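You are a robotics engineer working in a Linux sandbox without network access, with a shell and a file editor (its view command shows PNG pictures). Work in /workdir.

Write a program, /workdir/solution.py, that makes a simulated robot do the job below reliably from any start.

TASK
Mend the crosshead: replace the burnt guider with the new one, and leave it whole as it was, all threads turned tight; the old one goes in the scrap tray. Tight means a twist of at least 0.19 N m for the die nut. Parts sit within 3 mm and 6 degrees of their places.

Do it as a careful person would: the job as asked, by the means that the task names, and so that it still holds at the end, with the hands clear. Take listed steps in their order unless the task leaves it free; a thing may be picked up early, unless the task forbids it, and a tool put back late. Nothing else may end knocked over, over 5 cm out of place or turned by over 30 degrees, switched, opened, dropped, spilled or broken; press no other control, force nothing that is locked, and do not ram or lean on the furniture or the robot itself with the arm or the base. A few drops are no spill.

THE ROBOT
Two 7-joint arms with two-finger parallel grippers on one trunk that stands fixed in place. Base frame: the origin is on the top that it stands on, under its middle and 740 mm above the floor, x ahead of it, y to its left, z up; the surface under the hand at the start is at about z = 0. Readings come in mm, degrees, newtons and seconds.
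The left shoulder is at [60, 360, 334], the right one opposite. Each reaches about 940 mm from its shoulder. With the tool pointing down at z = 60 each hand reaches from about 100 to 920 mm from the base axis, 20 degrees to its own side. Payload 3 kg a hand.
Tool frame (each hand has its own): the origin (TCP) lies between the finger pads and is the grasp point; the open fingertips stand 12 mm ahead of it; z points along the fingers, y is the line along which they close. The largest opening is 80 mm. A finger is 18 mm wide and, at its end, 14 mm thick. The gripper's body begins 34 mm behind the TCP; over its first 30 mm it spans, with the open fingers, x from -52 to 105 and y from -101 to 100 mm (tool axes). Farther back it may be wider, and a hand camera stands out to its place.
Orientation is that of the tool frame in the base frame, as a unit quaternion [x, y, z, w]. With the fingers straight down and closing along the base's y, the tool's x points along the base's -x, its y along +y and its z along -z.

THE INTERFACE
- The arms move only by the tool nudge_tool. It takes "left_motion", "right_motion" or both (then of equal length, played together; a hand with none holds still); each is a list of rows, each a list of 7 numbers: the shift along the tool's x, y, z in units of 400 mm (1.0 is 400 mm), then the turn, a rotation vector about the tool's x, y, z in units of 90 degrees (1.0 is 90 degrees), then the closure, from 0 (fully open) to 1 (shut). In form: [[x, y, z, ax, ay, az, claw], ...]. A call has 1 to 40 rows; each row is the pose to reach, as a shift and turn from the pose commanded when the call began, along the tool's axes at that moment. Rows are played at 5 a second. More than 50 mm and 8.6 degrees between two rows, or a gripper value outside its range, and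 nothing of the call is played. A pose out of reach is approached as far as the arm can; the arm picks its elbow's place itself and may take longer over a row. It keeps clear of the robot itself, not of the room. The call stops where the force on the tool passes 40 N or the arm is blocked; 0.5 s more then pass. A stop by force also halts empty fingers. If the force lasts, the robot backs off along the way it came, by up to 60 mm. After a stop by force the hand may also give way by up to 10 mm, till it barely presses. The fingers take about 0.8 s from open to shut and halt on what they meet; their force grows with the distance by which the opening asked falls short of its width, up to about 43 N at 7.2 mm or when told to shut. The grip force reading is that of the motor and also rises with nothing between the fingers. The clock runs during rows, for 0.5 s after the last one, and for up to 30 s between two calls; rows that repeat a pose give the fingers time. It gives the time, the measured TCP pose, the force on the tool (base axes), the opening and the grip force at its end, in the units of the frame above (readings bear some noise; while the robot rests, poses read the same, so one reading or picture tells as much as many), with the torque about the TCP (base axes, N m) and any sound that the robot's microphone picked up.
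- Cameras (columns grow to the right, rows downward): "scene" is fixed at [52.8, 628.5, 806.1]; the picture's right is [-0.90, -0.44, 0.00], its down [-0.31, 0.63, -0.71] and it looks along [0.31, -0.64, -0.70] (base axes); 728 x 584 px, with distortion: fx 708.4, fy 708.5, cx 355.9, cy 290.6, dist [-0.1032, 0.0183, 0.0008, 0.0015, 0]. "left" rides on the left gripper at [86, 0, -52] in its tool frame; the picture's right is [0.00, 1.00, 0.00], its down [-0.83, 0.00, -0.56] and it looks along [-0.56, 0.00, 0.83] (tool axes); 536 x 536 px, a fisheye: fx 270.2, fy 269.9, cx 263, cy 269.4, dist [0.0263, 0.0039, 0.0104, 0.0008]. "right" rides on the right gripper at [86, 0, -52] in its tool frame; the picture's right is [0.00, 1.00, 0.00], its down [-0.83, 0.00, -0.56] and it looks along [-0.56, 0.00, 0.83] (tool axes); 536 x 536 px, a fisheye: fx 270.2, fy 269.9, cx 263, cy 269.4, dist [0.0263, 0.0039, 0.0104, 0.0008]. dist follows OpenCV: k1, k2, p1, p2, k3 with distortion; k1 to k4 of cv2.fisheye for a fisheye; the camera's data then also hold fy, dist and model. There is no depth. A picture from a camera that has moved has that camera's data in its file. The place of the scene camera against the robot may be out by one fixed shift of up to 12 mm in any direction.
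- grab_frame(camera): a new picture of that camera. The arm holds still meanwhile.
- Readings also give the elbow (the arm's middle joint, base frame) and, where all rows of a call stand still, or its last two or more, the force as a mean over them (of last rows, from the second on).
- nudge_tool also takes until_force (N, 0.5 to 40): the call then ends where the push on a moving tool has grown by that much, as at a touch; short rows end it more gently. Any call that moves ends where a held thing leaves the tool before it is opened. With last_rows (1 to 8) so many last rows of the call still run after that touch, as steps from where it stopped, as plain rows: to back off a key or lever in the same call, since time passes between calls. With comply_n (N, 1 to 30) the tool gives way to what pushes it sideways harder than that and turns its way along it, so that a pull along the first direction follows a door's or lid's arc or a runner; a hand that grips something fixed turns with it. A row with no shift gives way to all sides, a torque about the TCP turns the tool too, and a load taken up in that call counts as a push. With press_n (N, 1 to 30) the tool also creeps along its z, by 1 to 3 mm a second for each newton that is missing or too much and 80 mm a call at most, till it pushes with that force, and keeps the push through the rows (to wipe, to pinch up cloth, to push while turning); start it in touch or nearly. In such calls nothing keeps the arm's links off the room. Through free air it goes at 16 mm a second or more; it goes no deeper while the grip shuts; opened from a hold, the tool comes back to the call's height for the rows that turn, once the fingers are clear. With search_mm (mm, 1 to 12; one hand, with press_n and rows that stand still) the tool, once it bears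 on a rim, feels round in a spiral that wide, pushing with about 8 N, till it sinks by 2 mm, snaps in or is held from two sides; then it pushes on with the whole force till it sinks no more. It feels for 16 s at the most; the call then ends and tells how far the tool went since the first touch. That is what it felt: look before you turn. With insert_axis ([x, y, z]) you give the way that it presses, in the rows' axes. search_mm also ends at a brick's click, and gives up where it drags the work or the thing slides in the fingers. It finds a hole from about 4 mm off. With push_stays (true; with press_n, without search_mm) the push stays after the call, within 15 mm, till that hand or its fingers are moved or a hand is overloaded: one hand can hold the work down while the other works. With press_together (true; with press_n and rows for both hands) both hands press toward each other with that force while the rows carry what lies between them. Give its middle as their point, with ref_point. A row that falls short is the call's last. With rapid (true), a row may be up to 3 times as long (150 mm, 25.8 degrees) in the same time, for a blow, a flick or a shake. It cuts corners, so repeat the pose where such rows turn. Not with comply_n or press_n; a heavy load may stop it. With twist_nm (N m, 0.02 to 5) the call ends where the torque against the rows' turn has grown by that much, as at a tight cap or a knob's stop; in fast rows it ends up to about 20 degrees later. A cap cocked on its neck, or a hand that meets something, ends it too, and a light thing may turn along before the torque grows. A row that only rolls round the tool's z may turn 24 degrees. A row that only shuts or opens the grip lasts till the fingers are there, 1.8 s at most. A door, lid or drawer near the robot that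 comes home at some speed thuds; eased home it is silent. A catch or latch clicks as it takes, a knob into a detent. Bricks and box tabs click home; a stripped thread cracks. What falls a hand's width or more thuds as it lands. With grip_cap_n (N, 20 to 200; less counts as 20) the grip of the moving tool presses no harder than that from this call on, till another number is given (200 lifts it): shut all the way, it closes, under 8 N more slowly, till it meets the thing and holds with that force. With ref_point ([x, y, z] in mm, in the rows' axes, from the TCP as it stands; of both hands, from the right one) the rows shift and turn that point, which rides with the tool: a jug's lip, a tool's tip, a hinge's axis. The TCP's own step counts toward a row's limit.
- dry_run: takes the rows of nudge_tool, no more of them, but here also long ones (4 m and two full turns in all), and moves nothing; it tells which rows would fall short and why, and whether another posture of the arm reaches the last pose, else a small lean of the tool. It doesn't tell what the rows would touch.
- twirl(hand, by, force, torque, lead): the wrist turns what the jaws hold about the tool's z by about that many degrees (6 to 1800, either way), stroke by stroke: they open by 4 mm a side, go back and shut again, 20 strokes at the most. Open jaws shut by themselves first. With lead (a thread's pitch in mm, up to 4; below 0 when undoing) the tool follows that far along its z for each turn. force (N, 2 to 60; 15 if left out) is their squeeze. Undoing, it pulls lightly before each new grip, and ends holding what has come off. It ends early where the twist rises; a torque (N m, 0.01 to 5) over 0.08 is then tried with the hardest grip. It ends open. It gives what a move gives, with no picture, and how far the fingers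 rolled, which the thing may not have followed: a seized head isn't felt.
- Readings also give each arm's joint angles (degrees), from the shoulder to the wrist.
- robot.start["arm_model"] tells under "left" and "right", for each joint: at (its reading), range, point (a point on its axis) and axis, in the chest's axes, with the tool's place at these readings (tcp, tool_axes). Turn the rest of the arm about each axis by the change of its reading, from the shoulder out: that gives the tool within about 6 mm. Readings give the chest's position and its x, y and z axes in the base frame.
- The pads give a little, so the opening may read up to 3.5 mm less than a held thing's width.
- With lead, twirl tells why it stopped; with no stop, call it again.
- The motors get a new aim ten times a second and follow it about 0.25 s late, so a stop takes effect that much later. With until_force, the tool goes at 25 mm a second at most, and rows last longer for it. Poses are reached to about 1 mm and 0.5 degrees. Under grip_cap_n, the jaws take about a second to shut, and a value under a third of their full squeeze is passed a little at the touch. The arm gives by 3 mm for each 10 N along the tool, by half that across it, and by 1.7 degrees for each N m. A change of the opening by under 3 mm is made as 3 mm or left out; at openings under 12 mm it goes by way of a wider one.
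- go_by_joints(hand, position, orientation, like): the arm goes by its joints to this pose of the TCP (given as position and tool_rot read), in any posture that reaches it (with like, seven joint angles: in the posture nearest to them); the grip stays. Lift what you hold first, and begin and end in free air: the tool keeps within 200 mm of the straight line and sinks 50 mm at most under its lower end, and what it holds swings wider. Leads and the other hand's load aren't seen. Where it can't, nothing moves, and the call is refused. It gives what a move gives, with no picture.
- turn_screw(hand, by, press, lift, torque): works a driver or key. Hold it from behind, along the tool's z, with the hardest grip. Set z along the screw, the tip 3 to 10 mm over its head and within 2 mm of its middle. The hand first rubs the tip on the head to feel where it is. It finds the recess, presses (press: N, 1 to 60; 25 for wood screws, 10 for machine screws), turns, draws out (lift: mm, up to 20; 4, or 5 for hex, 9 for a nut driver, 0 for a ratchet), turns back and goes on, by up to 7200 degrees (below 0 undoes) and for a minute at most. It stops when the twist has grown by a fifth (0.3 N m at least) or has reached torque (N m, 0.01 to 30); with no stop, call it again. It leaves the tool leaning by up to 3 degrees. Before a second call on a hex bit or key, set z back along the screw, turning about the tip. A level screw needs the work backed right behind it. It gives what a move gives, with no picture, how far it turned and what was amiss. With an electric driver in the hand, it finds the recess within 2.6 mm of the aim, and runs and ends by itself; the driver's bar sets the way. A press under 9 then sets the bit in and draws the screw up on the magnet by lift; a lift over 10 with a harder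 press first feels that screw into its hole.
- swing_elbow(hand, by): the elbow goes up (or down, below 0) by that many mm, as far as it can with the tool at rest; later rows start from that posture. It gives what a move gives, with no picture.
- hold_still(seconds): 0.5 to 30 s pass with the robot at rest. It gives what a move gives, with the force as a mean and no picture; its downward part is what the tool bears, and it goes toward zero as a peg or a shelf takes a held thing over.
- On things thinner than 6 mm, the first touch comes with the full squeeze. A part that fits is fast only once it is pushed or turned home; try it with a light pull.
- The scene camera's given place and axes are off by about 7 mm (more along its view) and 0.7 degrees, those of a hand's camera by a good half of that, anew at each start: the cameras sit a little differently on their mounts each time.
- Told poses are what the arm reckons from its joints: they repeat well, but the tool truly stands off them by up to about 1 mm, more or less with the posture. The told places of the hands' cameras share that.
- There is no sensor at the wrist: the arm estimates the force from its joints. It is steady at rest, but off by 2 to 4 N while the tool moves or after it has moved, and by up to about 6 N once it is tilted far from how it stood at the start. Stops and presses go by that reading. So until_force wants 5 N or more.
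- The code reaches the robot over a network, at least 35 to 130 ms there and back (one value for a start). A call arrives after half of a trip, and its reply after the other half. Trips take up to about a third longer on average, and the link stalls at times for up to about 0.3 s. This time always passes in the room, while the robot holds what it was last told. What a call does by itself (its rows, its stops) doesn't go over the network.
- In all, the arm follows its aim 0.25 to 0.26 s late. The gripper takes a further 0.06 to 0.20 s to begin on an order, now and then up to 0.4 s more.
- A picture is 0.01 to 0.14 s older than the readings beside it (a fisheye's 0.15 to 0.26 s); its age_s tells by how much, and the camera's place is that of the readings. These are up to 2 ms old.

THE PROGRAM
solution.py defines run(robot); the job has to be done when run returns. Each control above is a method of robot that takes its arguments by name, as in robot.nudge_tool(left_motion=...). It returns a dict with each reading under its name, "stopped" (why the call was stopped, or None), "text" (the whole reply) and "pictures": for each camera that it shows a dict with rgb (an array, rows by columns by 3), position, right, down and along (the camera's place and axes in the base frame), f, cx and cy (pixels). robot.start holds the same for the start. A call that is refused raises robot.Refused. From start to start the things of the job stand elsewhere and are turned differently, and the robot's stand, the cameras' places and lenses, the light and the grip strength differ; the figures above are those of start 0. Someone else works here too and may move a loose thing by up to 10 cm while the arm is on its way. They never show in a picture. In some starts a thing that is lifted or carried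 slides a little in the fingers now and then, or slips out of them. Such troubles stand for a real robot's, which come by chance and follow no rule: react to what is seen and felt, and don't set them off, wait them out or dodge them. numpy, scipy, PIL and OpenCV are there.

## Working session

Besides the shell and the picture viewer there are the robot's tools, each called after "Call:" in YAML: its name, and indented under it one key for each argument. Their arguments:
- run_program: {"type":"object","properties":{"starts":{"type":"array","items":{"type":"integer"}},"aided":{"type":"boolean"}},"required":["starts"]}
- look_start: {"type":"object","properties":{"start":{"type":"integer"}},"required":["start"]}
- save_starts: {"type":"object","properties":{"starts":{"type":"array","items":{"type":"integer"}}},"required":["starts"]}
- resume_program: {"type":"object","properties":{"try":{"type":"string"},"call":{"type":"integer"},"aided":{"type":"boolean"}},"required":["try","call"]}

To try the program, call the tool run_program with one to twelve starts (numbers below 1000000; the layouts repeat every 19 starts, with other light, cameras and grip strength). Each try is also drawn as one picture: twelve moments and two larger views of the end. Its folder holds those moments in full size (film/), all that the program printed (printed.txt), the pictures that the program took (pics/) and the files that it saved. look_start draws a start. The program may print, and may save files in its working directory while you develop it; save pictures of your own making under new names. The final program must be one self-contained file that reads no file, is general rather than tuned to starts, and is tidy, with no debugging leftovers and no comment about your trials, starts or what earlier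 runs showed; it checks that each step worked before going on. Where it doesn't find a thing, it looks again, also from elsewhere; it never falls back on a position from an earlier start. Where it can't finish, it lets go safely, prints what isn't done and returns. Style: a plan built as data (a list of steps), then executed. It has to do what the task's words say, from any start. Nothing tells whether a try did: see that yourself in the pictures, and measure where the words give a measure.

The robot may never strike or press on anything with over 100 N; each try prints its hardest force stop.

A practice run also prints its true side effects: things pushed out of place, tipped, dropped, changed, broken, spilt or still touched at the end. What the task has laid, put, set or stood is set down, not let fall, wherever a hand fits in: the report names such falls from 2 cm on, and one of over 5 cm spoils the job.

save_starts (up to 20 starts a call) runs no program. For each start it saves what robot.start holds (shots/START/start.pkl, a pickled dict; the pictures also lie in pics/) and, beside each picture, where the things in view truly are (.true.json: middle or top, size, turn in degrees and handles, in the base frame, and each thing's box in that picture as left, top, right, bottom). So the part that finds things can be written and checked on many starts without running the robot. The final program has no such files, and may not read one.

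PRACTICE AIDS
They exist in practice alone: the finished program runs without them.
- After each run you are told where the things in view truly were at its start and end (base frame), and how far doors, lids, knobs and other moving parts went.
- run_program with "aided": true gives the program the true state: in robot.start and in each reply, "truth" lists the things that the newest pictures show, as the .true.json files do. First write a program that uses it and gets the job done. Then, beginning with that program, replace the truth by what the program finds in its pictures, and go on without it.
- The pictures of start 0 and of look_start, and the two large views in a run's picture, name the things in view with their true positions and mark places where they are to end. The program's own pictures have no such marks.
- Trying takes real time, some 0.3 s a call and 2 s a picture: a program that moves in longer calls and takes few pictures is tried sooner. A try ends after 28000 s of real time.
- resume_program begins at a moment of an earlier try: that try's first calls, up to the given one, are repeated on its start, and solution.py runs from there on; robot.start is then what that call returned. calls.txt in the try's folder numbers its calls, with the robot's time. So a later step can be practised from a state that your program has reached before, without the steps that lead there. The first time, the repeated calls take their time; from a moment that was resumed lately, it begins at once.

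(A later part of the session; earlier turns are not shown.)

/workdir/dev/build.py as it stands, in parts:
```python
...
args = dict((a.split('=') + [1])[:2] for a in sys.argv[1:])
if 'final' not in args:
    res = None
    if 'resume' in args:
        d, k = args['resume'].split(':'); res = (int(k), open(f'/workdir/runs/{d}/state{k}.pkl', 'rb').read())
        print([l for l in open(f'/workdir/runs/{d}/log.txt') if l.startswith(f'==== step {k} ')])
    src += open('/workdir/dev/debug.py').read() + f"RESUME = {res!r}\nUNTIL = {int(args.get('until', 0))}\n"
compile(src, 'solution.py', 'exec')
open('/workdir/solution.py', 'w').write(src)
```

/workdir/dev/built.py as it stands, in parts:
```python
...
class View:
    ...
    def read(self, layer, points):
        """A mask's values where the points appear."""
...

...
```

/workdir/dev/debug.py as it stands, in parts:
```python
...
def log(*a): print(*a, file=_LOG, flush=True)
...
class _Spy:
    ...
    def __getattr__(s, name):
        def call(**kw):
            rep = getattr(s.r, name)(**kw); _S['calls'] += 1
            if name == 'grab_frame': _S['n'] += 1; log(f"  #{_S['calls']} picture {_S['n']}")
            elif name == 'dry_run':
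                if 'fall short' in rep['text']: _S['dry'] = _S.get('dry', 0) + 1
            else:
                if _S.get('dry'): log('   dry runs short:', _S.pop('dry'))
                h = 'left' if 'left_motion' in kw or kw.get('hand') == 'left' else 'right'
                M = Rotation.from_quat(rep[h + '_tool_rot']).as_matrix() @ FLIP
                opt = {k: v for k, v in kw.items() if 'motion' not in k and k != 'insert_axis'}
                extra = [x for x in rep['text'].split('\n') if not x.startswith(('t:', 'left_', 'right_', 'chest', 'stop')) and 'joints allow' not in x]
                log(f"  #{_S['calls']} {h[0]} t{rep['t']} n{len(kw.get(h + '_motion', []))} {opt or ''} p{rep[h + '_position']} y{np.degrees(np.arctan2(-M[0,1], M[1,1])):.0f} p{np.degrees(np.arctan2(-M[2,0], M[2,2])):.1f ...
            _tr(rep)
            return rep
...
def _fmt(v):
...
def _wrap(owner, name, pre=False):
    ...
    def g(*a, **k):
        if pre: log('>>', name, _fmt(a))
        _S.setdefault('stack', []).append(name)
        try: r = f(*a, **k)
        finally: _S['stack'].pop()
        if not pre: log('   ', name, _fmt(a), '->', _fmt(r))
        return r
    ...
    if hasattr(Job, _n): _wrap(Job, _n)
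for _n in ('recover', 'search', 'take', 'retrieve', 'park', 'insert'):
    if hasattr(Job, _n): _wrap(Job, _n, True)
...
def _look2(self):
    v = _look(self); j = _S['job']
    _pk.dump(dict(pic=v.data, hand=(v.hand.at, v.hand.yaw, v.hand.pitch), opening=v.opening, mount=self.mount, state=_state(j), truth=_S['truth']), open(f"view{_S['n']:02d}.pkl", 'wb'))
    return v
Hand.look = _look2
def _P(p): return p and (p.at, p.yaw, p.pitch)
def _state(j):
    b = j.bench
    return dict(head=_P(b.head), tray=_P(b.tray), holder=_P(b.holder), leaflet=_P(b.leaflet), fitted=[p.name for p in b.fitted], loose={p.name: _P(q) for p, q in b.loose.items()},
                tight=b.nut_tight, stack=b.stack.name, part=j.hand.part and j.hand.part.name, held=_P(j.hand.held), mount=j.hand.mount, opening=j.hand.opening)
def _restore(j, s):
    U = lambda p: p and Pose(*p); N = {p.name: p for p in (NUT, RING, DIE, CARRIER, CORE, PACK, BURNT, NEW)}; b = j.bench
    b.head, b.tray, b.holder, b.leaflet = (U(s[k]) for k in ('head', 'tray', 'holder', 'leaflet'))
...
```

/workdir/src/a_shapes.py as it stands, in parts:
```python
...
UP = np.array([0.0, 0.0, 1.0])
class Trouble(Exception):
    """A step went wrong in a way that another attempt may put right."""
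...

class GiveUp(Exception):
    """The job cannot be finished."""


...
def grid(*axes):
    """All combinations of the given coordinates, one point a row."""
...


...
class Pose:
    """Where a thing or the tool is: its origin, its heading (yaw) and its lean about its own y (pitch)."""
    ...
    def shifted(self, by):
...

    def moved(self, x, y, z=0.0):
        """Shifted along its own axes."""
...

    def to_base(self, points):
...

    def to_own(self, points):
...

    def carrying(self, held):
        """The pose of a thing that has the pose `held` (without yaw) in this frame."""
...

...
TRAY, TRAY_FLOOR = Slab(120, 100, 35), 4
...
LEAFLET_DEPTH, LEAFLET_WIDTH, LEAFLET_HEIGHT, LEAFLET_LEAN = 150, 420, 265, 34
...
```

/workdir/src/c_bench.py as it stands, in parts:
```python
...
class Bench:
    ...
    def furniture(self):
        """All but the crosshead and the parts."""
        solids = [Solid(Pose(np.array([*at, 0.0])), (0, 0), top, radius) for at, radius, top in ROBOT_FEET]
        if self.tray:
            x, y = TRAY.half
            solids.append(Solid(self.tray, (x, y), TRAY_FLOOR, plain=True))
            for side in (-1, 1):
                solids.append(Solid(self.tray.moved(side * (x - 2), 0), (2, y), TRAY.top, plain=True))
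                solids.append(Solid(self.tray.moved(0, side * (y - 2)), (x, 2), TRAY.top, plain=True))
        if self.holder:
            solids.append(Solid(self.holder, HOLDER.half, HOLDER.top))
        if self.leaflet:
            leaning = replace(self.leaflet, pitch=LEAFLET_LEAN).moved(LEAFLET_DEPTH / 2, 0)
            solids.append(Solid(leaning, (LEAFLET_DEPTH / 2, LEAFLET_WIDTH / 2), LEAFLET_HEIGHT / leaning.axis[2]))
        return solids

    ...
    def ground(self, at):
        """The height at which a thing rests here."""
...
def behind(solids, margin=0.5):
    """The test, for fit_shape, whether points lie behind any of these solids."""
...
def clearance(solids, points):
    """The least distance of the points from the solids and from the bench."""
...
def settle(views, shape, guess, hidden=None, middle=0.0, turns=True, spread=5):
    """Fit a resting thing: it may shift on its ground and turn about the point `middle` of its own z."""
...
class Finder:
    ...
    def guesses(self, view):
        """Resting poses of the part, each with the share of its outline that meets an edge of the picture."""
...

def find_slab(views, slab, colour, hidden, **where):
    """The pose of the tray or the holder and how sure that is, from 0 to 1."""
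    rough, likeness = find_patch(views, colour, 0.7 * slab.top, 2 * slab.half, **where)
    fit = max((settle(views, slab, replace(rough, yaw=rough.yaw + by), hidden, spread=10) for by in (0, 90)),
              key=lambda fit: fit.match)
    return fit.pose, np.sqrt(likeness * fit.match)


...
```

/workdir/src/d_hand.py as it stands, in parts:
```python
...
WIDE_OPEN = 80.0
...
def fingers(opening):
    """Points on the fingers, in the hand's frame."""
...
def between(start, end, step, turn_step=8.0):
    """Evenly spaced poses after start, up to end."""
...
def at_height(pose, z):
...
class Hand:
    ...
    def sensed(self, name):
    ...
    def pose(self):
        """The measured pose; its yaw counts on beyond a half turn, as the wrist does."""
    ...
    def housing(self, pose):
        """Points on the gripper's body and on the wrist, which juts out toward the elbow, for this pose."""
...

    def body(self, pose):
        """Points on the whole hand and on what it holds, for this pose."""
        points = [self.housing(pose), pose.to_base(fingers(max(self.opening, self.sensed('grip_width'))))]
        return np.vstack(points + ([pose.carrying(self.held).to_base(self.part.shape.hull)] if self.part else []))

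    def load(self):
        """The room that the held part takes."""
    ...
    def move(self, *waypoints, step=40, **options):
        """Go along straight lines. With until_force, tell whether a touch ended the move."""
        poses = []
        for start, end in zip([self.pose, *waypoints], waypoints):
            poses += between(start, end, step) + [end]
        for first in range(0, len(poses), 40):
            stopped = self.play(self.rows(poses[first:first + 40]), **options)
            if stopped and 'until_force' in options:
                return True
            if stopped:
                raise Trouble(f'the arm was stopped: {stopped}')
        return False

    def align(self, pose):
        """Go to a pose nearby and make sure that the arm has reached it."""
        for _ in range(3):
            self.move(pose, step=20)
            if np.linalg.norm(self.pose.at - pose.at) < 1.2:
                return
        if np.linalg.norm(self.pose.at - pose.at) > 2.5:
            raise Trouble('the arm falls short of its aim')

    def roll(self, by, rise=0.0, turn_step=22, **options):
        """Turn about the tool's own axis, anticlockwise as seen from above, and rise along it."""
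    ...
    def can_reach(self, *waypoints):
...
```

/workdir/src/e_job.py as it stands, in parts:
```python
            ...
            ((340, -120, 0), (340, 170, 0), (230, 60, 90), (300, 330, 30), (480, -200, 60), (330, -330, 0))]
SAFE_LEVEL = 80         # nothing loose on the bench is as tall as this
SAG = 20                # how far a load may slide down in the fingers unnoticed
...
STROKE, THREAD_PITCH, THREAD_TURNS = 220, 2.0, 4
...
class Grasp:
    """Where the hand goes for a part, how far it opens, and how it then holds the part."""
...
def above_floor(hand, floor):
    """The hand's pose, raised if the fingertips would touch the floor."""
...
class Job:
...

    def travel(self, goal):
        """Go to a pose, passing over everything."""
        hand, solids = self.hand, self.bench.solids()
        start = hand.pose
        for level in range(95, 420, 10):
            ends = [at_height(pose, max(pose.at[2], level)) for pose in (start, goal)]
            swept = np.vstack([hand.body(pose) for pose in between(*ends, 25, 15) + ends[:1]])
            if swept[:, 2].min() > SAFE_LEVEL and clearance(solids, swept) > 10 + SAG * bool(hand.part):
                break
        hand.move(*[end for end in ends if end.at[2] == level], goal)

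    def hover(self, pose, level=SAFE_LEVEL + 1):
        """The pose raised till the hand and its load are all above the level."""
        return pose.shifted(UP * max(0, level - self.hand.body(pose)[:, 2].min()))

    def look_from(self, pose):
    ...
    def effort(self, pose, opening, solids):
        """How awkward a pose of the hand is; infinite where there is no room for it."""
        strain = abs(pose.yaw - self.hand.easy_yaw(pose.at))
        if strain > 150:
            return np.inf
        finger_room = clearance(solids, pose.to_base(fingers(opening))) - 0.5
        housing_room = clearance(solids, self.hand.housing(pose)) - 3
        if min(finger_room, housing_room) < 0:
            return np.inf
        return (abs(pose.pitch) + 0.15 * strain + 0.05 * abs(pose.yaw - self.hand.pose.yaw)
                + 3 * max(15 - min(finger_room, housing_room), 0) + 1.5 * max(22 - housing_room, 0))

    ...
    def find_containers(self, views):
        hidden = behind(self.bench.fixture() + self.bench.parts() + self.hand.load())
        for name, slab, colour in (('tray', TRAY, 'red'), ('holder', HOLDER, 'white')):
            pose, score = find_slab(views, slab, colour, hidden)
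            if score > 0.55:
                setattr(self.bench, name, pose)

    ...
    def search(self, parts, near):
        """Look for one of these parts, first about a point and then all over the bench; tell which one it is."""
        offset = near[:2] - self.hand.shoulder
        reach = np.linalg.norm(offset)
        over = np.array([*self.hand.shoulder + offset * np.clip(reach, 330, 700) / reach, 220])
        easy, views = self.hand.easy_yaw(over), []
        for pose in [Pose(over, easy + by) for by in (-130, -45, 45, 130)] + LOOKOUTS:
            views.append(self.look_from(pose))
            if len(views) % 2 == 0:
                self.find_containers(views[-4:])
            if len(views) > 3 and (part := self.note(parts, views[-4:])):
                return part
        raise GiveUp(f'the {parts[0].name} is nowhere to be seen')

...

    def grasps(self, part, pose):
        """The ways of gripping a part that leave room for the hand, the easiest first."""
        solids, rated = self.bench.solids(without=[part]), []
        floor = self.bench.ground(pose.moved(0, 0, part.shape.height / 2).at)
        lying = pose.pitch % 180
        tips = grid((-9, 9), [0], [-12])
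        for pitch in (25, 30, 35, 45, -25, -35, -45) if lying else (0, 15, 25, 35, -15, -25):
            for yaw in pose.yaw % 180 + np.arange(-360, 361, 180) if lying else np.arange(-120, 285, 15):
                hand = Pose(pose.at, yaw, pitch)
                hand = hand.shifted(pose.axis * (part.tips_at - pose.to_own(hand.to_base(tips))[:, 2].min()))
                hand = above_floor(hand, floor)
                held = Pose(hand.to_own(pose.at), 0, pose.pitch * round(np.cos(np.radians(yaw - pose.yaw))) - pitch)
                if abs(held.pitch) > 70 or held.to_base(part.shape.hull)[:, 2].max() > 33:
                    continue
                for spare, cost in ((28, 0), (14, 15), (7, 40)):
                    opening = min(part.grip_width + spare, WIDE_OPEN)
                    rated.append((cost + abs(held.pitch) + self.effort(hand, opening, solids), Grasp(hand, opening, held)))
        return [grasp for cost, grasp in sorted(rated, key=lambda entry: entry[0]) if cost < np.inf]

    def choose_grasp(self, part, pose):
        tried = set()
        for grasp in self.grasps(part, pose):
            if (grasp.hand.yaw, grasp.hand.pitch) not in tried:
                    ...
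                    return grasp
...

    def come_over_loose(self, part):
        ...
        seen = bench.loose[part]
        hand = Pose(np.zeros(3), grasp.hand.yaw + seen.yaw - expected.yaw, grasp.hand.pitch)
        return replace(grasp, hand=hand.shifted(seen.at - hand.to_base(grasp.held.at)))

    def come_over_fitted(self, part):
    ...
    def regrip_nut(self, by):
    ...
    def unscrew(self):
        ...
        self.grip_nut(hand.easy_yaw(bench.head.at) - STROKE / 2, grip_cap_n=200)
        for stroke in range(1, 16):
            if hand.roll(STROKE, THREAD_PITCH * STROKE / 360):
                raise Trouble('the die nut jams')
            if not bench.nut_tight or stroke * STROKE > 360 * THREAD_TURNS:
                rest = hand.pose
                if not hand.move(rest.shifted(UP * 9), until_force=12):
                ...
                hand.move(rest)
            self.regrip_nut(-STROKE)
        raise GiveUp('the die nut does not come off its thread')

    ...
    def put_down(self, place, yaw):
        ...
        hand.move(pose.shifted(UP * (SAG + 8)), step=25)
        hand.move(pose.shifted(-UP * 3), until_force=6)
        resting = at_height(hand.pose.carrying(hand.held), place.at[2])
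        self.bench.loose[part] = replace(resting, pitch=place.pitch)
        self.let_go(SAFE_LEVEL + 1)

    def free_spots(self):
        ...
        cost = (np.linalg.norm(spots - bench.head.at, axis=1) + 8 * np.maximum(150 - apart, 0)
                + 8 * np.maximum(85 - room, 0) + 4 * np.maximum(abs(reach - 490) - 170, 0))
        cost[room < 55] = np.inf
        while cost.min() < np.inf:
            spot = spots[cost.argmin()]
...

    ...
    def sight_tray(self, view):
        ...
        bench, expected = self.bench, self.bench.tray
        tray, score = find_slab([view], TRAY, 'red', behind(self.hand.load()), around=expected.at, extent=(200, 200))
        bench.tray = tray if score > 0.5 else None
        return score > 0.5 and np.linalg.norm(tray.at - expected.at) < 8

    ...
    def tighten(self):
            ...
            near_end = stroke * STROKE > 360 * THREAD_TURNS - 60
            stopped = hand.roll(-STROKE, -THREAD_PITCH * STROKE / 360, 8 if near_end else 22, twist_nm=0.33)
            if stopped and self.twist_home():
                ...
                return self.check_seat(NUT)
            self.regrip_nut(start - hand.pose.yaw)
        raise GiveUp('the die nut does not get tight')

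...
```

```bash
cd /workdir && python - <<'E'
p='src/e_job.py'; s=open(p).read()
a=s.index('    def travel(self, goal):'); b=s.index('    def hover(')
s=s[:a]+'''    def routes(self, goal):
        """Ways to a pose: up, across and down, turning on the way, before or after it, or going round by the hub."""
        start = self.hand.pose
        for level in range(95, 290, 10):
            up, down = (at_height(pose, max(pose.at[2], level)) for pose in (start, goal))
            hub = Pose(np.array([*HUB, max(up.at[2], down.at[2])]), (up.yaw + down.yaw) / 2)
            for toll, via in ((0, []), (60, [replace(down, at=up.at)]), (60, [replace(up, at=down.at)]), (120, [hub])):
                yield level + toll, [up, *via, down]

    def leeway(self, route):
        """How much more room than it should have the hand has along a route; its load may sag."""
        hand = self.hand
        poses = route[:1] + [pose for start, end in zip(route, route[1:]) for pose in between(start, end, 25, 15)]
        swept = np.vstack([hand.body(pose) for pose in poses])
        spare = swept[:, 2].min() - SAFE_LEVEL
        if hand.part:
            swept = np.vstack([swept, *(hand.cargo(pose) - UP * SAG for pose in poses)])
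        return min(spare, clearance(self.bench.solids(), swept) - 10)

    def travel(self, goal):
        """Go to a pose, passing over everything; where there is no roomy way, by the least tight one."""
        hand, tight, refusals = self.hand, [], 0
        for cost, route in sorted(self.routes(goal), key=lambda entry: entry[0]):
            leeway = self.leeway(route)
            if leeway < 0:
                tight += [(cost - 30 * leeway, route)] * (leeway > -9)
            elif hand.can_reach(*route, goal):
                return hand.move(*route, goal)
            elif (refusals := refusals + 1) > 24:
                break
        for _, route in sorted(tight, key=lambda entry: entry[0])[:12]:
            if hand.can_reach(*route, goal):
                return hand.move(*route, goal)
        raise Unreachable('the hand finds no way there')

'''+s[b:]
s=s.replace("SAFE_LEVEL = 80 ","HUB = (300.0, -80.0)    # a point in front of the robot where the hand can turn freely\nSAFE_LEVEL = 80 ")
s=s.replace("housing_room = clearance(solids, self.hand.housing(pose)) - 3","housing_room = clearance(solids, self.hand.housing(pose)) - 1.5")
s=s.replace('''            views.append(self.look_from(pose))
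            if len(views) % 2 == 0:''','''            try:
                views.append(self.look_from(pose))
            except Unreachable:
                continue
            if len(views) % 2 == 0:''')
# lying grasps with a little skew
a=s.index('    def grasps(self, part, pose):'); b=s.index('    def choose_grasp(')
s=s[:a]+'''    def grasps(self, part, pose):
        """The ways of gripping a part that leave room for the hand, the easiest first."""
        solids, rated = self.bench.solids(without=[part]), []
        floor = self.bench.ground(pose.moved(0, 0, part.shape.height / 2).at)
        if pose.pitch % 180:
            attitudes = [(pose.yaw % 180 + half_turns + skew, pitch, 3 * abs(skew)) for half_turns, skew, pitch in
                         grid(range(-360, 361, 180), (0, -6, 6), (25, 30, 35, 45, -25, -35, -45))]
        else:
            attitudes = grid(range(-120, 285, 15), (0, 15, 25, 35, -15, -25), [0])
        for yaw, pitch, toll in attitudes:
            hand = Pose(pose.at, yaw, pitch)
            tips = pose.to_own(hand.to_base(grid((-9, 9), [0], [-12])))[:, 2].min()
            hand = above_floor(hand.shifted(pose.axis * (part.tips_at - tips)), floor)
            held = Pose(hand.to_own(pose.at) * [1, 0, 1], 0, pose.pitch * round(np.cos(np.radians(yaw - pose.yaw))) - pitch)
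            if abs(held.pitch) > 70 or held.to_base(part.shape.hull)[:, 2].max() > 33:
                continue
            for spare, cost in ((28, 0), (14, 15), (7, 40)):
                opening = min(part.grip_width + spare, WIDE_OPEN)
                rated.append((toll + cost + abs(held.pitch) + self.effort(hand, opening, solids), Grasp(hand, opening, held)))
        return [grasp for cost, grasp in sorted(rated, key=lambda entry: entry[0]) if cost < np.inf]

'''+s[b:]
s=s.replace('''        hand = Pose(np.zeros(3), grasp.hand.yaw + seen.yaw - expected.yaw, grasp.hand.pitch)
        return replace(grasp, hand=hand.shifted(seen.at - hand.to_base(grasp.held.at)))
''','''        return replace(grasp, hand=Pose(seen.to_base(expected.to_own(grasp.hand.at)),
                                        grasp.hand.yaw + seen.yaw - expected.yaw, grasp.hand.pitch))
''')
s=s.replace('''        for stroke in range(1, 16):
            if hand.roll(STROKE, THREAD_PITCH * STROKE / 360):
                raise Trouble('the die nut jams')
            if not bench.nut_tight or stroke * STROKE > 360 * THREAD_TURNS:
''','''        start, turned = hand.pose.yaw, 0
        for _ in range(16):
            hand.roll(STROKE, THREAD_PITCH * STROKE / 360, turn_step=15)
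            turned += hand.pose.yaw - start
            if not bench.nut_tight or turned > 360 * THREAD_TURNS:
''').replace("            self.regrip_nut(-STROKE)\n        raise GiveUp('the die nut does not come","            self.regrip_nut(start - hand.pose.yaw)\n        raise GiveUp('the die nut does not come")
s=s.replace("8 if near_end else 22, twist_nm","8 if near_end else 15, twist_nm")
s=s.replace('''        hand.move(pose.shifted(-UP * 3), until_force=6)
''','''        hand.move(pose.shifted(-UP * 3), until_force=6)
        if hand.pose.at[2] > pose.at[2] + 6:
            raise Trouble(f'the {part.name} met something on its way down')
''')
s=s.replace('''                + 8 * np.maximum(85 - room, 0) + 4 * np.maximum(abs(reach - 490) - 170, 0))
''','''                + 8 * np.maximum(85 - room, 0) + 4 * np.maximum(abs(reach - 490) - 170, 0)
                + 4 * np.maximum(300 - np.linalg.norm(spots[:, :2] - self.other.shoulder, axis=1), 0))
''')
s=s.replace('''find_slab([view], TRAY, 'red', behind(self.hand.load()), around=expected.at, extent=(200, 200))''','''find_slab([view], TRAY, 'red', behind(self.hand.load()), expected, around=expected.at, extent=(200, 200))''')
s=s.replace("pose, score = find_slab(views, slab, colour, hidden)","pose, score = find_slab(views, slab, colour, hidden, getattr(self.bench, name))")
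s=s.replace("np.linalg.norm(tray.at - expected.at) < 8","np.linalg.norm(tray.at - expected.at) < 12")
open(p,'w').write(s)

p='src/c_bench.py'; s=open(p).read()
s=s.replace('''def find_slab(views, slab, colour, hidden, **where):''','''def find_slab(views, slab, colour, hidden, former, **where):''')
s=s.replace('''    fit = max((settle(views, slab, replace(rough, yaw=rough.yaw + by), hidden, spread=10) for by in (0, 90)),
              key=lambda fit: fit.match)
''','''    guesses = [rough, replace(rough, yaw=rough.yaw + 90)]
    if former and np.linalg.norm(former.at - rough.at) < 30:
        guesses.append(former)
    fit = max((settle(views, slab, guess, hidden, spread=10) for guess in guesses), key=lambda fit: fit.match)
''')
s=s.replace("(LEAFLET_DEPTH / 2, LEAFLET_WIDTH / 2), LEAFLET_HEIGHT","(LEAFLET_DEPTH / 2, LEAFLET_WIDTH / 2 + 35), LEAFLET_HEIGHT")
open(p,'w').write(s)

p='src/a_shapes.py'; s=open(p).read()
s=s.replace('''class GiveUp(''','''class Unreachable(Trouble):
    """The arm cannot get where it should go."""


class GiveUp(''')
open(p,'w').write(s)

p='src/d_hand.py'; s=open(p).read()
s=s.replace('''    def body(self, pose):
        """Points on the whole hand and on what it holds, for this pose."""
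        points = [self.housing(pose), pose.to_base(fingers(max(self.opening, self.sensed('grip_width'))))]
        return np.vstack(points + ([pose.carrying(self.held).to_base(self.part.shape.hull)] if self.part else []))
''','''    def cargo(self, pose):
        """Points on what the hand holds, for this pose."""
        return pose.carrying(self.held).to_base(self.part.shape.hull) if self.part else np.zeros((0, 3))

    def body(self, pose):
        """Points on the whole hand and on what it holds, for this pose."""
        opening = max(self.opening, self.sensed('grip_width'))
        return np.vstack([self.housing(pose), pose.to_base(fingers(opening)), self.cargo(pose)])
''')
s=s.replace('''            poses += between(start, end, step) + [end]
''','''            if end is waypoints[-1] or np.linalg.norm(end.at - start.at) + abs(end.yaw - start.yaw) > 2:
                poses += between(start, end, step) + [end]
''')
s=s.replace('''                raise Trouble(f'the arm was stopped: {stopped}')
        return False
''','''                raise Trouble(f'the arm was stopped: {stopped}')
            if 'out of reach' in self.reading['text'] and np.linalg.norm(self.pose.at - poses[first:first + 40][-1].at) > 3:
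                raise Unreachable('the arm falls short of its aim')
        return False
''').replace("raise Trouble('the arm falls short of its aim')","raise Unreachable('the arm falls short of its aim')")
open(p,'w').write(s)

p='dev/debug.py'; s=open(p).read()
s=s.replace('''            rep = getattr(s.r, name)(**kw); _S['calls'] += 1
''','''            j = _S['job']
            if DROP and name == 'nudge_tool' and j.hand.part and 'travel' in _S.get('stack', []) and len(kw['right_motion']) > 6 and _S.setdefault('nd', 0) < 3:
                rng = _S.setdefault('rng', np.random.default_rng(int(s.r.start['pictures']['right']['rgb'].sum())))
                if rng.random() < DROP.get(j.hand.part.name, 0):
                    rows = [list(r) for r in kw['right_motion']]; k = int(rng.integers(0, len(rows) - 1)); _S['nd'] += 1
                    rows = (rows + rows[-1:] * 3)[:min(k + 3, 40)]
                    for r in rows[k:]: r[6] = 1 - (j.hand.part.grip_width + 8) / 80
                    s.r.nudge_tool(right_motion=rows); _S['calls'] += 1
                    kw = dict(right_motion=[[0] * 6 + [1]] * 4); log('!! FORCED DROP', j.hand.part.name, 'row', k, 'of', len(rows))
            rep = getattr(s.r, name)(**kw); _S['calls'] += 1
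''')
s=s.replace("for _n in ('recover', 'search', 'take', 'retrieve', 'park', 'insert'):","for _n in ('recover', 'search', 'take', 'retrieve', 'park', 'insert', 'travel'):").replace("if pre: log('>>', name, _fmt(a))","if pre and name != 'travel': log('>>', name, _fmt(a))")
open(p,'w').write(s)
p='dev/build.py'; s=open(p).read()
s=s.replace("UNTIL = {int(args.get('until', 0))}\\n\"","UNTIL = {int(args.get('until', 0))}\\nDROP = {DROP!r}\\n\"").replace("    res = None\n","    res = None\n    DROP = dict(zip(('die nut', 'die pack', 'burnt guider', 'new guider'), map(float, args['drop'].split(',')))) if 'drop' in args else None\n")
open(p,'w').write(s)
E
python dev/build.py drop=0.35,0.4,0.3,0.4
```

```text
(no output)
```

Call:
run_program:
  starts: [77,78,79,80,81,82,84,85,86,89,90,94]
  aided: true

```text
start 77: the program ran to its end; ended at 99 s after 48 calls; force stops 0; side effects: xh nut is still touched; picture: runs/018_start77/film.png
truly, at the start (base frame, mm): new guider middle [302.0, 85.0, 9.0], turned -82.0 degrees; crosshead die middle [205.0, 150.0, 130.0], turned -90.0 degrees; pressure ring middle [205.0, 150.0, 139.0], turned -90.0 degrees; die nut middle [205.0, 150.0, 115.0], turned -90.0 degrees; scrap top [284.0, -112.0, 4.0], turned -93.0 degrees; leaflet middle [459.0, 51.0, 133.0], turned -88.0 degrees
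truly, at the end (base frame, mm): new guider middle [302.0, 85.0, 9.0], turned -82.0 degrees; die carrier middle [205.0, 150.0, 103.0], turned -90.0 degrees; pressure ring middle [205.0, 150.0, 139.0], turned -90.0 degrees; die nut middle [206.0, 150.0, 194.0], turned 14.0 degrees; scrap top [284.0, -112.0, 4.0], turned -93.0 degrees; leaflet middle [459.0, 51.0, 133.0], turned -88.0 degrees; scrap tray middle [284.0, -112.0, 18.0], turned -93.0 degrees
e 1411, in run
    carry_out(job, step, arguments)
    ~~~~~~~~~^^^^^^^^^^^^^^^^^^^^^^
  File "solution.py", line 1524, in carry_out
    return _co(job, step, arguments)
  File "solution.py", line 1400, in carry_out
    return step(job, *arguments)
  File "solution.py", line 1213, in set_aside
    self.park()
    ~~~~~~~~~^^
  File "solution.py", line 1471, in g
    try: r = f(*a, **k)
             ~^^^^^^^^^
  File "solution.py", line 1198, in park
    view = self.look_from(self.hover(pose))
  File "solution.py", line 873, in look_from
    self.travel(pose)
    ~~~~~~~~~~~^^^^^^
  File "solution.py", line 1471, in g
    try: r = f(*a, **k)
             ~^^^^^^^^^
  File "solution.py", line 858, in travel
    tight += [(cost - 30 * leeway, route)] * (leeway > -9)
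             ~~~~~~~~~~~~~~~~~~~~~~~~~~~~~~^~~~~~~~~~~~~~~
TypeError: can't multiply sequence by non-int of type 'numpy.bool'

cpu 12 calls 48 pics 6

start 78: the program ran to its end; ended at 99 s after 48 calls; force stops 0; side effects: xh nut is still touched; picture: runs/018_start78/film.png
truly, at the start (base frame, mm): new guider middle [260.0, 37.0, 25.0], turned -115.0 degrees; crosshead die middle [255.0, 150.0, 130.0], turned -90.0 degrees; pressure ring middle [255.0, 150.0, 139.0], turned -90.0 degrees; die nut middle [255.0, 150.0, 115.0], turned -90.0 degrees; scrap top [328.0, -117.0, 4.0], turned -89.0 degrees; leaflet middle [535.0, 230.0, 133.0], turned -97.0 degrees
truly, at the end (base frame, mm): new guider middle [260.0, 37.0, 25.0], turned -115.0 degrees; die carrier middle [255.0, 150.0, 103.0], turned -90.0 degrees; crosshead die middle [255.0, 150.0, 130.0], turned -90.0 degrees; pressure ring middle [255.0, 150.0, 139.0], turned -90.0 degrees; die nut middle [253.0, 150.0, 194.0], turned 12.0 degrees; scrap top [328.0, -117.0, 4.0], turned -89.0 degrees; leaflet middle [535.0, 230.0, 133.0], turned -97.0 degrees; scrap tray middle [328.0, -117.0, 18.0], turned -89.0 degrees
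e 1411, in run
    carry_out(job, step, arguments)
    ~~~~~~~~~^^^^^^^^^^^^^^^^^^^^^^
  File "solution.py", line 1524, in carry_out
    return _co(job, step, arguments)
  File "solution.py", line 1400, in carry_out
    return step(job, *arguments)
  File "solution.py", line 1213, in set_aside
    self.park()
    ~~~~~~~~~^^
  File "solution.py", line 1471, in g
    try: r = f(*a, **k)
             ~^^^^^^^^^
  File "solution.py", line 1198, in park
    view = self.look_from(self.hover(pose))
  File "solution.py", line 873, in look_from
    self.travel(pose)
    ~~~~~~~~~~~^^^^^^
  File "solution.py", line 1471, in g
    try: r = f(*a, **k)
             ~^^^^^^^^^
  File "solution.py", line 858, in travel
    tight += [(cost - 30 * leeway, route)] * (leeway > -9)
             ~~~~~~~~~~~~~~~~~~~~~~~~~~~~~~^~~~~~~~~~~~~~~
TypeError: can't multiply sequence by non-int of type 'numpy.bool'

cpu 13 calls 48 pics 6

start 79: the program ran to its end; ended at 99 s after 48 calls; force stops 0; side effects: xh nut is still touched; picture: runs/018_start79/film.png
truly, at the start (base frame, mm): new guider middle [155.0, -38.0, 25.0], turned 104.0 degrees; crosshead die middle [255.0, 50.0, 130.0], turned -90.0 degrees; pressure ring middle [255.0, 50.0, 139.0], turned -90.0 degrees; die nut middle [255.0, 50.0, 115.0], turned -90.0 degrees; scrap top [311.0, -203.0, 4.0], turned 82.0 degrees; leaflet middle [552.0, 125.0, 133.0], turned -83.0 degrees
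truly, at the end (base frame, mm): new guider middle [155.0, -38.0, 25.0], turned 104.0 degrees; die carrier middle [255.0, 50.0, 103.0], turned -90.0 degrees; crosshead die middle [255.0, 50.0, 130.0], turned -90.0 degrees; pressure ring middle [255.0, 50.0, 139.0], turned -90.0 degrees; die nut middle [255.0, 49.0, 193.0], turned 10.0 degrees; scrap top [311.0, -203.0, 4.0], turned 82.0 degrees; leaflet middle [552.0, 125.0, 133.0], turned -83.0 degrees; scrap tray middle [311.0, -203.0, 18.0], turned 82.0 degrees
e 1411, in run
    carry_out(job, step, arguments)
    ~~~~~~~~~^^^^^^^^^^^^^^^^^^^^^^
  File "solution.py", line 1524, in carry_out
    return _co(job, step, arguments)
  File "solution.py", line 1400, in carry_out
    return step(job, *arguments)
  File "solution.py", line 1213, in set_aside
    self.park()
    ~~~~~~~~~^^
  File "solution.py", line 1471, in g
    try: r = f(*a, **k)
             ~^^^^^^^^^
  File "solution.py", line 1198, in park
    view = self.look_from(self.hover(pose))
  File "solution.py", line 873, in look_from
    self.travel(pose)
    ~~~~~~~~~~~^^^^^^
  File "solution.py", line 1471, in g
    try: r = f(*a, **k)
             ~^^^^^^^^^
  File "solution.py", line 858, in travel
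    tight += [(cost - 30 * leeway, route)] * (leeway > -9)
             ~~~~~~~~~~~~~~~~~~~~~~~~~~~~~~^~~~~~~~~~~~~~~
TypeError: can't multiply sequence by non-int of type 'numpy.bool'

cpu 13 calls 48 pics 6

start 80: the program ran to its end; ended at 103 s after 48 calls; force stops 0; side effects: xh nut is still touched; picture: runs/018_start80/film.png
truly, at the start (base frame, mm): new guider middle [329.0, -267.0, 25.0], turned -64.0 degrees; crosshead die middle [305.0, 0.0, 130.0], turned -90.0 degrees; pressure ring middle [305.0, 0.0, 139.0], turned -90.0 degrees; die nut middle [305.0, 0.0, 115.0], turned -90.0 degrees; scrap top [369.0, -164.0, 4.0], turned -172.0 degrees; leaflet middle [584.0, -3.0, 133.0], turned -86.0 degrees; scrap tray middle [369.0, -164.0, 18.0], turned -172.0 degrees
truly, at the end (base frame, mm): new guider middle [329.0, -267.0, 25.0], turned -64.0 degrees; die carrier middle [305.0, 0.0, 103.0], turned -90.0 degrees; crosshead die middle [305.0, 0.0, 130.0], turned -90.0 degrees; pressure ring middle [305.0, 0.0, 139.0], turned -90.0 degrees; die nut middle [304.0, -1.0, 194.0], turned 11.0 degrees; scrap top [369.0, -164.0, 4.0], turned -172.0 degrees; scrap tray middle [369.0, -164.0, 18.0], turned -172.0 degrees; leaflet middle [584.0, -3.0, 133.0], turned -86.0 degrees
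e 1411, in run
    carry_out(job, step, arguments)
    ~~~~~~~~~^^^^^^^^^^^^^^^^^^^^^^
  File "solution.py", line 1524, in carry_out
    return _co(job, step, arguments)
  File "solution.py", line 1400, in carry_out
    return step(job, *arguments)
  File "solution.py", line 1213, in set_aside
    self.park()
    ~~~~~~~~~^^
  File "solution.py", line 1471, in g
    try: r = f(*a, **k)
             ~^^^^^^^^^
  File "solution.py", line 1198, in park
    view = self.look_from(self.hover(pose))
  File "solution.py", line 873, in look_from
    self.travel(pose)
    ~~~~~~~~~~~^^^^^^
  File "solution.py", line 1471, in g
    try: r = f(*a, **k)
             ~^^^^^^^^^
  File "solution.py", line 858, in travel
    tight += [(cost - 30 * leeway, route)] * (leeway > -9)
             ~~~~~~~~~~~~~~~~~~~~~~~~~~~~~~^~~~~~~~~~~~~~~
TypeError: can't multiply sequence by non-int of type 'numpy.bool'

cpu 11 calls 48 pics 6

start 81: the program ran to its end; ended at 100 s after 48 calls; force stops 0; side effects: xh nut is still touched; picture: runs/018_start81/film.png
truly, at the start (base frame, mm): new guider middle [301.0, 36.0, 25.0], turned -127.0 degrees; crosshead die middle [305.0, 150.0, 130.0], turned -90.0 degrees; pressure ring middle [305.0, 150.0, 139.0], turned -90.0 degrees; die nut middle [305.0, 150.0, 115.0], turned -90.0 degrees; scrap top [364.0, -88.0, 4.0], turned -112.0 degrees; leaflet middle [509.0, 241.0, 133.0], turned -81.0 degrees
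truly, at the end (base frame, mm): new guider middle [301.0, 36.0, 25.0], turned -127.0 degrees; die carrier middle [305.0, 150.0, 103.0], turned -90.0 degrees; crosshead die middle [305.0, 150.0, 130.0], turned -90.0 degrees; pressure ring middle [305.0, 150.0, 139.0], turned -90.0 degrees; die nut middle [305.0, 150.0, 192.0], turned 11.0 degrees; scrap top [364.0, -88.0, 4.0], turned -112.0 degrees; leaflet middle [509.0, 241.0, 133.0], turned -81.0 degrees; scrap tray middle [364.0, -88.0, 18.0], turned -112.0 degrees
e 1411, in run
    carry_out(job, step, arguments)
    ~~~~~~~~~^^^^^^^^^^^^^^^^^^^^^^
  File "solution.py", line 1524, in carry_out
    return _co(job, step, arguments)
  File "solution.py", line 1400, in carry_out
    return step(job, *arguments)
  File "solution.py", line 1213, in set_aside
    self.park()
    ~~~~~~~~~^^
  File "solution.py", line 1471, in g
    try: r = f(*a, **k)
             ~^^^^^^^^^
  File "solution.py", line 1198, in park
    view = self.look_from(self.hover(pose))
  File "solution.py", line 873, in look_from
    self.travel(pose)
    ~~~~~~~~~~~^^^^^^
  File "solution.py", line 1471, in g
    try: r = f(*a, **k)
             ~^^^^^^^^^
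  File "solution.py", line 858, in travel
    tight += [(cost - 30 * leeway, route)] * (leeway > -9)
             ~~~~~~~~~~~~~~~~~~~~~~~~~~~~~~^~~~~~~~~~~~~~~
TypeError: can't multiply sequence by non-int of type 'numpy.bool'

cpu 12 calls 48 pics 6

start 82: the program ran to its end; ended at 103 s after 48 calls; force stops 0; side effects: xh nut is still touched; picture: runs/018_start82/film.png
truly, at the start (base frame, mm): new guider middle [270.0, -140.0, 25.0], turned 21.0 degrees; crosshead die middle [255.0, 100.0, 130.0], turned -90.0 degrees; pressure ring middle [255.0, 100.0, 139.0], turned -90.0 degrees; die nut middle [255.0, 100.0, 115.0], turned -90.0 degrees; scrap top [358.0, -43.0, 4.0], turned -158.0 degrees; leaflet middle [591.0, 107.0, 133.0], turned -87.0 degrees
truly, at the end (base frame, mm): new guider middle [270.0, -140.0, 25.0], turned 21.0 degrees; die carrier middle [255.0, 100.0, 103.0], turned -90.0 degrees; crosshead die middle [255.0, 100.0, 130.0], turned -90.0 degrees; pressure ring middle [255.0, 100.0, 139.0], turned -90.0 degrees; die nut middle [253.0, 99.0, 193.0], turned 14.0 degrees; scrap top [358.0, -43.0, 4.0], turned -158.0 degrees; scrap tray middle [358.0, -43.0, 18.0], turned -158.0 degrees; leaflet middle [591.0, 107.0, 133.0], turned -87.0 degrees
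e 1411, in run
    carry_out(job, step, arguments)
    ~~~~~~~~~^^^^^^^^^^^^^^^^^^^^^^
  File "solution.py", line 1524, in carry_out
    return _co(job, step, arguments)
  File "solution.py", line 1400, in carry_out
    return step(job, *arguments)
  File "solution.py", line 1213, in set_aside
    self.park()
    ~~~~~~~~~^^
  File "solution.py", line 1471, in g
    try: r = f(*a, **k)
             ~^^^^^^^^^
  File "solution.py", line 1198, in park
    view = self.look_from(self.hover(pose))
  File "solution.py", line 873, in look_from
    self.travel(pose)
    ~~~~~~~~~~~^^^^^^
  File "solution.py", line 1471, in g
    try: r = f(*a, **k)
             ~^^^^^^^^^
  File "solution.py", line 858, in travel
    tight += [(cost - 30 * leeway, route)] * (leeway > -9)
             ~~~~~~~~~~~~~~~~~~~~~~~~~~~~~~^~~~~~~~~~~~~~~
TypeError: can't multiply sequence by non-int of type 'numpy.bool'

cpu 12 calls 48 pics 6

start 84: the program ran to its end; ended at 99 s after 48 calls; force stops 0; side effects: xh nut is still touched; picture: runs/018_start84/film.png
truly, at the start (base frame, mm): new guider middle [358.0, -66.0, 25.0], turned -134.0 degrees; crosshead die middle [305.0, 50.0, 130.0], turned -90.0 degrees; pressure ring middle [305.0, 50.0, 139.0], turned -90.0 degrees; die nut middle [305.0, 50.0, 115.0], turned -90.0 degrees; scrap top [349.0, -205.0, 4.0], turned -89.0 degrees; leaflet middle [620.0, 38.0, 133.0], turned -78.0 degrees; scrap tray middle [349.0, -205.0, 18.0], turned -89.0 degrees
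truly, at the end (base frame, mm): new guider middle [358.0, -66.0, 25.0], turned -134.0 degrees; die carrier middle [305.0, 50.0, 103.0], turned -90.0 degrees; crosshead die middle [305.0, 50.0, 130.0], turned -90.0 degrees; pressure ring middle [305.0, 50.0, 139.0], turned -90.0 degrees; die nut middle [303.0, 49.0, 195.0], turned 13.0 degrees; scrap top [349.0, -205.0, 4.0], turned -89.0 degrees; scrap tray middle [349.0, -205.0, 18.0], turned -89.0 degrees; leaflet middle [620.0, 38.0, 133.0], turned -78.0 degrees
e 1411, in run
    carry_out(job, step, arguments)
    ~~~~~~~~~^^^^^^^^^^^^^^^^^^^^^^
  File "solution.py", line 1524, in carry_out
    return _co(job, step, arguments)
  File "solution.py", line 1400, in carry_out
    return step(job, *arguments)
  File "solution.py", line 1213, in set_aside
    self.park()
    ~~~~~~~~~^^
  File "solution.py", line 1471, in g
    try: r = f(*a, **k)
             ~^^^^^^^^^
  File "solution.py", line 1198, in park
    view = self.look_from(self.hover(pose))
  File "solution.py", line 873, in look_from
    self.travel(pose)
    ~~~~~~~~~~~^^^^^^
  File "solution.py", line 1471, in g
    try: r = f(*a, **k)
             ~^^^^^^^^^
  File "solution.py", line 858, in travel
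    tight += [(cost - 30 * leeway, route)] * (leeway > -9)
             ~~~~~~~~~~~~~~~~~~~~~~~~~~~~~~^~~~~~~~~~~~~~~
TypeError: can't multiply sequence by non-int of type 'numpy.bool'

cpu 12 calls 48 pics 6

start 85: the program ran to its end; ended at 98 s after 48 calls; force stops 0; side effects: xh nut is still touched; picture: runs/018_start85/film.png
truly, at the start (base frame, mm): new guider middle [343.0, 72.0, 25.0], turned -161.0 degrees; crosshead die middle [255.0, 200.0, 130.0], turned -90.0 degrees; pressure ring middle [255.0, 200.0, 139.0], turned -90.0 degrees; die nut middle [255.0, 200.0, 115.0], turned -90.0 degrees; scrap top [89.0, 122.0, 4.0], turned 12.0 degrees; leaflet middle [545.0, 186.0, 133.0], turned -107.0 degrees
truly, at the end (base frame, mm): new guider middle [343.0, 72.0, 25.0], turned -161.0 degrees; die carrier middle [255.0, 200.0, 103.0], turned -90.0 degrees; crosshead die middle [255.0, 200.0, 130.0], turned -90.0 degrees; pressure ring middle [255.0, 200.0, 139.0], turned -90.0 degrees; die nut middle [256.0, 199.0, 193.0], turned 12.0 degrees; scrap top [89.0, 122.0, 4.0], turned 12.0 degrees; scrap tray middle [89.0, 122.0, 18.0], turned 12.0 degrees; leaflet middle [545.0, 186.0, 133.0], turned -107.0 degrees
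e 1411, in run
    carry_out(job, step, arguments)
    ~~~~~~~~~^^^^^^^^^^^^^^^^^^^^^^
  File "solution.py", line 1524, in carry_out
    return _co(job, step, arguments)
  File "solution.py", line 1400, in carry_out
    return step(job, *arguments)
  File "solution.py", line 1213, in set_aside
    self.park()
    ~~~~~~~~~^^
  File "solution.py", line 1471, in g
    try: r = f(*a, **k)
             ~^^^^^^^^^
  File "solution.py", line 1198, in park
    view = self.look_from(self.hover(pose))
  File "solution.py", line 873, in look_from
    self.travel(pose)
    ~~~~~~~~~~~^^^^^^
  File "solution.py", line 1471, in g
    try: r = f(*a, **k)
             ~^^^^^^^^^
  File "solution.py", line 858, in travel
    tight += [(cost - 30 * leeway, route)] * (leeway > -9)
             ~~~~~~~~~~~~~~~~~~~~~~~~~~~~~~^~~~~~~~~~~~~~~
TypeError: can't multiply sequence by non-int of type 'numpy.bool'

cpu 13 calls 48 pics 6

start 86: the program ran to its end; ended at 98 s after 48 calls; force stops 0; side effects: xh nut is still touched; picture: runs/018_start86/film.png
truly, at the start (base frame, mm): new guider middle [453.0, 121.0, 25.0], turned 0.0 degrees; crosshead die middle [305.0, 150.0, 130.0], turned -90.0 degrees; pressure ring middle [305.0, 150.0, 139.0], turned -90.0 degrees; die nut middle [305.0, 150.0, 115.0], turned -90.0 degrees; scrap top [415.0, -111.0, 4.0], turned 102.0 degrees; leaflet middle [626.0, 35.0, 133.0], turned -95.0 degrees; scrap tray middle [415.0, -111.0, 18.0], turned 102.0 degrees
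truly, at the end (base frame, mm): new guider middle [453.0, 121.0, 25.0], turned 0.0 degrees; die carrier middle [305.0, 150.0, 103.0], turned -90.0 degrees; crosshead die middle [305.0, 150.0, 130.0], turned -90.0 degrees; pressure ring middle [305.0, 150.0, 139.0], turned -90.0 degrees; die nut middle [304.0, 149.0, 192.0], turned 10.0 degrees; scrap top [415.0, -111.0, 4.0], turned 102.0 degrees; scrap tray middle [415.0, -111.0, 18.0], turned 102.0 degrees; leaflet middle [626.0, 35.0, 133.0], turned -95.0 degrees
e 1411, in run
    carry_out(job, step, arguments)
    ~~~~~~~~~^^^^^^^^^^^^^^^^^^^^^^
  File "solution.py", line 1524, in carry_out
    return _co(job, step, arguments)
  File "solution.py", line 1400, in carry_out
    return step(job, *arguments)
  File "solution.py", line 1213, in set_aside
    self.park()
    ~~~~~~~~~^^
  File "solution.py", line 1471, in g
    try: r = f(*a, **k)
             ~^^^^^^^^^
  File "solution.py", line 1198, in park
    view = self.look_from(self.hover(pose))
  File "solution.py", line 873, in look_from
    self.travel(pose)
    ~~~~~~~~~~~^^^^^^
  File "solution.py", line 1471, in g
    try: r = f(*a, **k)
             ~^^^^^^^^^
  File "solution.py", line 858, in travel
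    tight += [(cost - 30 * leeway, route)] * (leeway > -9)
             ~~~~~~~~~~~~~~~~~~~~~~~~~~~~~~^~~~~~~~~~~~~~~
TypeError: can't multiply sequence by non-int of type 'numpy.bool'

cpu 12 calls 48 pics 6

start 89: the program ran to its end; ended at 101 s after 48 calls; force stops 0; side effects: xh nut is still touched; picture: runs/018_start89/film.png
truly, at the start (base frame, mm): new guider middle [151.0, -37.0, 25.0], turned 126.0 degrees; crosshead die middle [255.0, 50.0, 130.0], turned -90.0 degrees; pressure ring middle [255.0, 50.0, 139.0], turned -90.0 degrees; die nut middle [255.0, 50.0, 115.0], turned -90.0 degrees; scrap top [321.0, -98.0, 4.0], turned -173.0 degrees; leaflet middle [579.0, 65.0, 133.0], turned -94.0 degrees
truly, at the end (base frame, mm): new guider middle [151.0, -37.0, 25.0], turned 126.0 degrees; die carrier middle [255.0, 50.0, 103.0], turned -90.0 degrees; crosshead die middle [255.0, 50.0, 130.0], turned -90.0 degrees; pressure ring middle [255.0, 50.0, 139.0], turned -90.0 degrees; die nut middle [256.0, 50.0, 195.0], turned 13.0 degrees; scrap top [321.0, -98.0, 4.0], turned -173.0 degrees; scrap tray middle [321.0, -98.0, 18.0], turned -173.0 degrees; leaflet middle [579.0, 65.0, 133.0], turned -94.0 degrees
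e 1411, in run
    carry_out(job, step, arguments)
    ~~~~~~~~~^^^^^^^^^^^^^^^^^^^^^^
  File "solution.py", line 1524, in carry_out
    return _co(job, step, arguments)
  File "solution.py", line 1400, in carry_out
    return step(job, *arguments)
  File "solution.py", line 1213, in set_aside
    self.park()
    ~~~~~~~~~^^
  File "solution.py", line 1471, in g
    try: r = f(*a, **k)
             ~^^^^^^^^^
  File "solution.py", line 1198, in park
    view = self.look_from(self.hover(pose))
  File "solution.py", line 873, in look_from
    self.travel(pose)
    ~~~~~~~~~~~^^^^^^
  File "solution.py", line 1471, in g
    try: r = f(*a, **k)
             ~^^^^^^^^^
  File "solution.py", line 858, in travel
    tight += [(cost - 30 * leeway, route)] * (leeway > -9)
             ~~~~~~~~~~~~~~~~~~~~~~~~~~~~~~^~~~~~~~~~~~~~~
TypeError: can't multiply sequence by non-int of type 'numpy.bool'

cpu 12 calls 48 pics 6

start 90: the program ran to its end; ended at 102 s after 48 calls; force stops 0; side effects: xh nut is still touched; picture: runs/018_start90/film.png
truly, at the start (base frame, mm): new guider middle [427.0, 66.0, 25.0], turned -155.0 degrees; crosshead die middle [305.0, 150.0, 130.0], turned -90.0 degrees; pressure ring middle [305.0, 150.0, 139.0], turned -90.0 degrees; die nut middle [305.0, 150.0, 115.0], turned -90.0 degrees; scrap top [364.0, -118.0, 4.0], turned -60.0 degrees; leaflet middle [605.0, 119.0, 133.0], turned -82.0 degrees; scrap tray middle [364.0, -118.0, 18.0], turned -60.0 degrees
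truly, at the end (base frame, mm): new guider middle [427.0, 66.0, 25.0], turned -155.0 degrees; die carrier middle [305.0, 150.0, 103.0], turned -90.0 degrees; crosshead die middle [305.0, 150.0, 130.0], turned -90.0 degrees; pressure ring middle [305.0, 150.0, 139.0], turned -90.0 degrees; die nut middle [306.0, 150.0, 192.0], turned 13.0 degrees; scrap top [364.0, -118.0, 4.0], turned -60.0 degrees; leaflet middle [605.0, 119.0, 133.0], turned -82.0 degrees; scrap tray middle [364.0, -118.0, 18.0], turned -60.0 degrees
e 1411, in run
    carry_out(job, step, arguments)
    ~~~~~~~~~^^^^^^^^^^^^^^^^^^^^^^
  File "solution.py", line 1524, in carry_out
    return _co(job, step, arguments)
  File "solution.py", line 1400, in carry_out
    return step(job, *arguments)
  File "solution.py", line 1213, in set_aside
    self.park()
    ~~~~~~~~~^^
  File "solution.py", line 1471, in g
    try: r = f(*a, **k)
             ~^^^^^^^^^
  File "solution.py", line 1198, in park
    view = self.look_from(self.hover(pose))
  File "solution.py", line 873, in look_from
    self.travel(pose)
    ~~~~~~~~~~~^^^^^^
  File "solution.py", line 1471, in g
    try: r = f(*a, **k)
             ~^^^^^^^^^
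  File "solution.py", line 858, in travel
    tight += [(cost - 30 * leeway, route)] * (leeway > -9)
             ~~~~~~~~~~~~~~~~~~~~~~~~~~~~~~^~~~~~~~~~~~~~~
TypeError: can't multiply sequence by non-int of type 'numpy.bool'

cpu 12 calls 48 pics 6

start 94: the program ran to its end; ended at 101 s after 48 calls; force stops 0; side effects: xh nut is still touched; picture: runs/018_start94/film.png
truly, at the start (base frame, mm): new guider middle [174.0, -41.0, 25.0], turned 30.0 degrees; crosshead die middle [305.0, 100.0, 130.0], turned -90.0 degrees; pressure ring middle [305.0, 100.0, 139.0], turned -90.0 degrees; die nut middle [305.0, 100.0, 115.0], turned -90.0 degrees; scrap top [397.0, -158.0, 4.0], turned -102.0 degrees; leaflet middle [494.0, 157.0, 133.0], turned -83.0 degrees; scrap tray middle [397.0, -158.0, 18.0], turned -102.0 degrees
truly, at the end (base frame, mm): new guider middle [174.0, -41.0, 25.0], turned 30.0 degrees; die carrier middle [305.0, 100.0, 103.0], turned -90.0 degrees; crosshead die middle [305.0, 100.0, 130.0], turned -90.0 degrees; pressure ring middle [305.0, 100.0, 139.0], turned -90.0 degrees; die nut middle [305.0, 100.0, 193.0], turned 12.0 degrees; scrap top [397.0, -158.0, 4.0], turned -102.0 degrees; leaflet middle [494.0, 157.0, 133.0], turned -83.0 degrees; scrap tray middle [397.0, -158.0, 18.0], turned -102.0 degrees
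e 1411, in run
    carry_out(job, step, arguments)
    ~~~~~~~~~^^^^^^^^^^^^^^^^^^^^^^
  File "solution.py", line 1524, in carry_out
    return _co(job, step, arguments)
  File "solution.py", line 1400, in carry_out
    return step(job, *arguments)
  File "solution.py", line 1213, in set_aside
    self.park()
    ~~~~~~~~~^^
  File "solution.py", line 1471, in g
    try: r = f(*a, **k)
             ~^^^^^^^^^
  File "solution.py", line 1198, in park
    view = self.look_from(self.hover(pose))
  File "solution.py", line 873, in look_from
    self.travel(pose)
    ~~~~~~~~~~~^^^^^^
  File "solution.py", line 1471, in g
    try: r = f(*a, **k)
             ~^^^^^^^^^
  File "solution.py", line 858, in travel
    tight += [(cost - 30 * leeway, route)] * (leeway > -9)
             ~~~~~~~~~~~~~~~~~~~~~~~~~~~~~~^~~~~~~~~~~~~~~
TypeError: can't multiply sequence by non-int of type 'numpy.bool'

cpu 12 calls 48 pics 6
```

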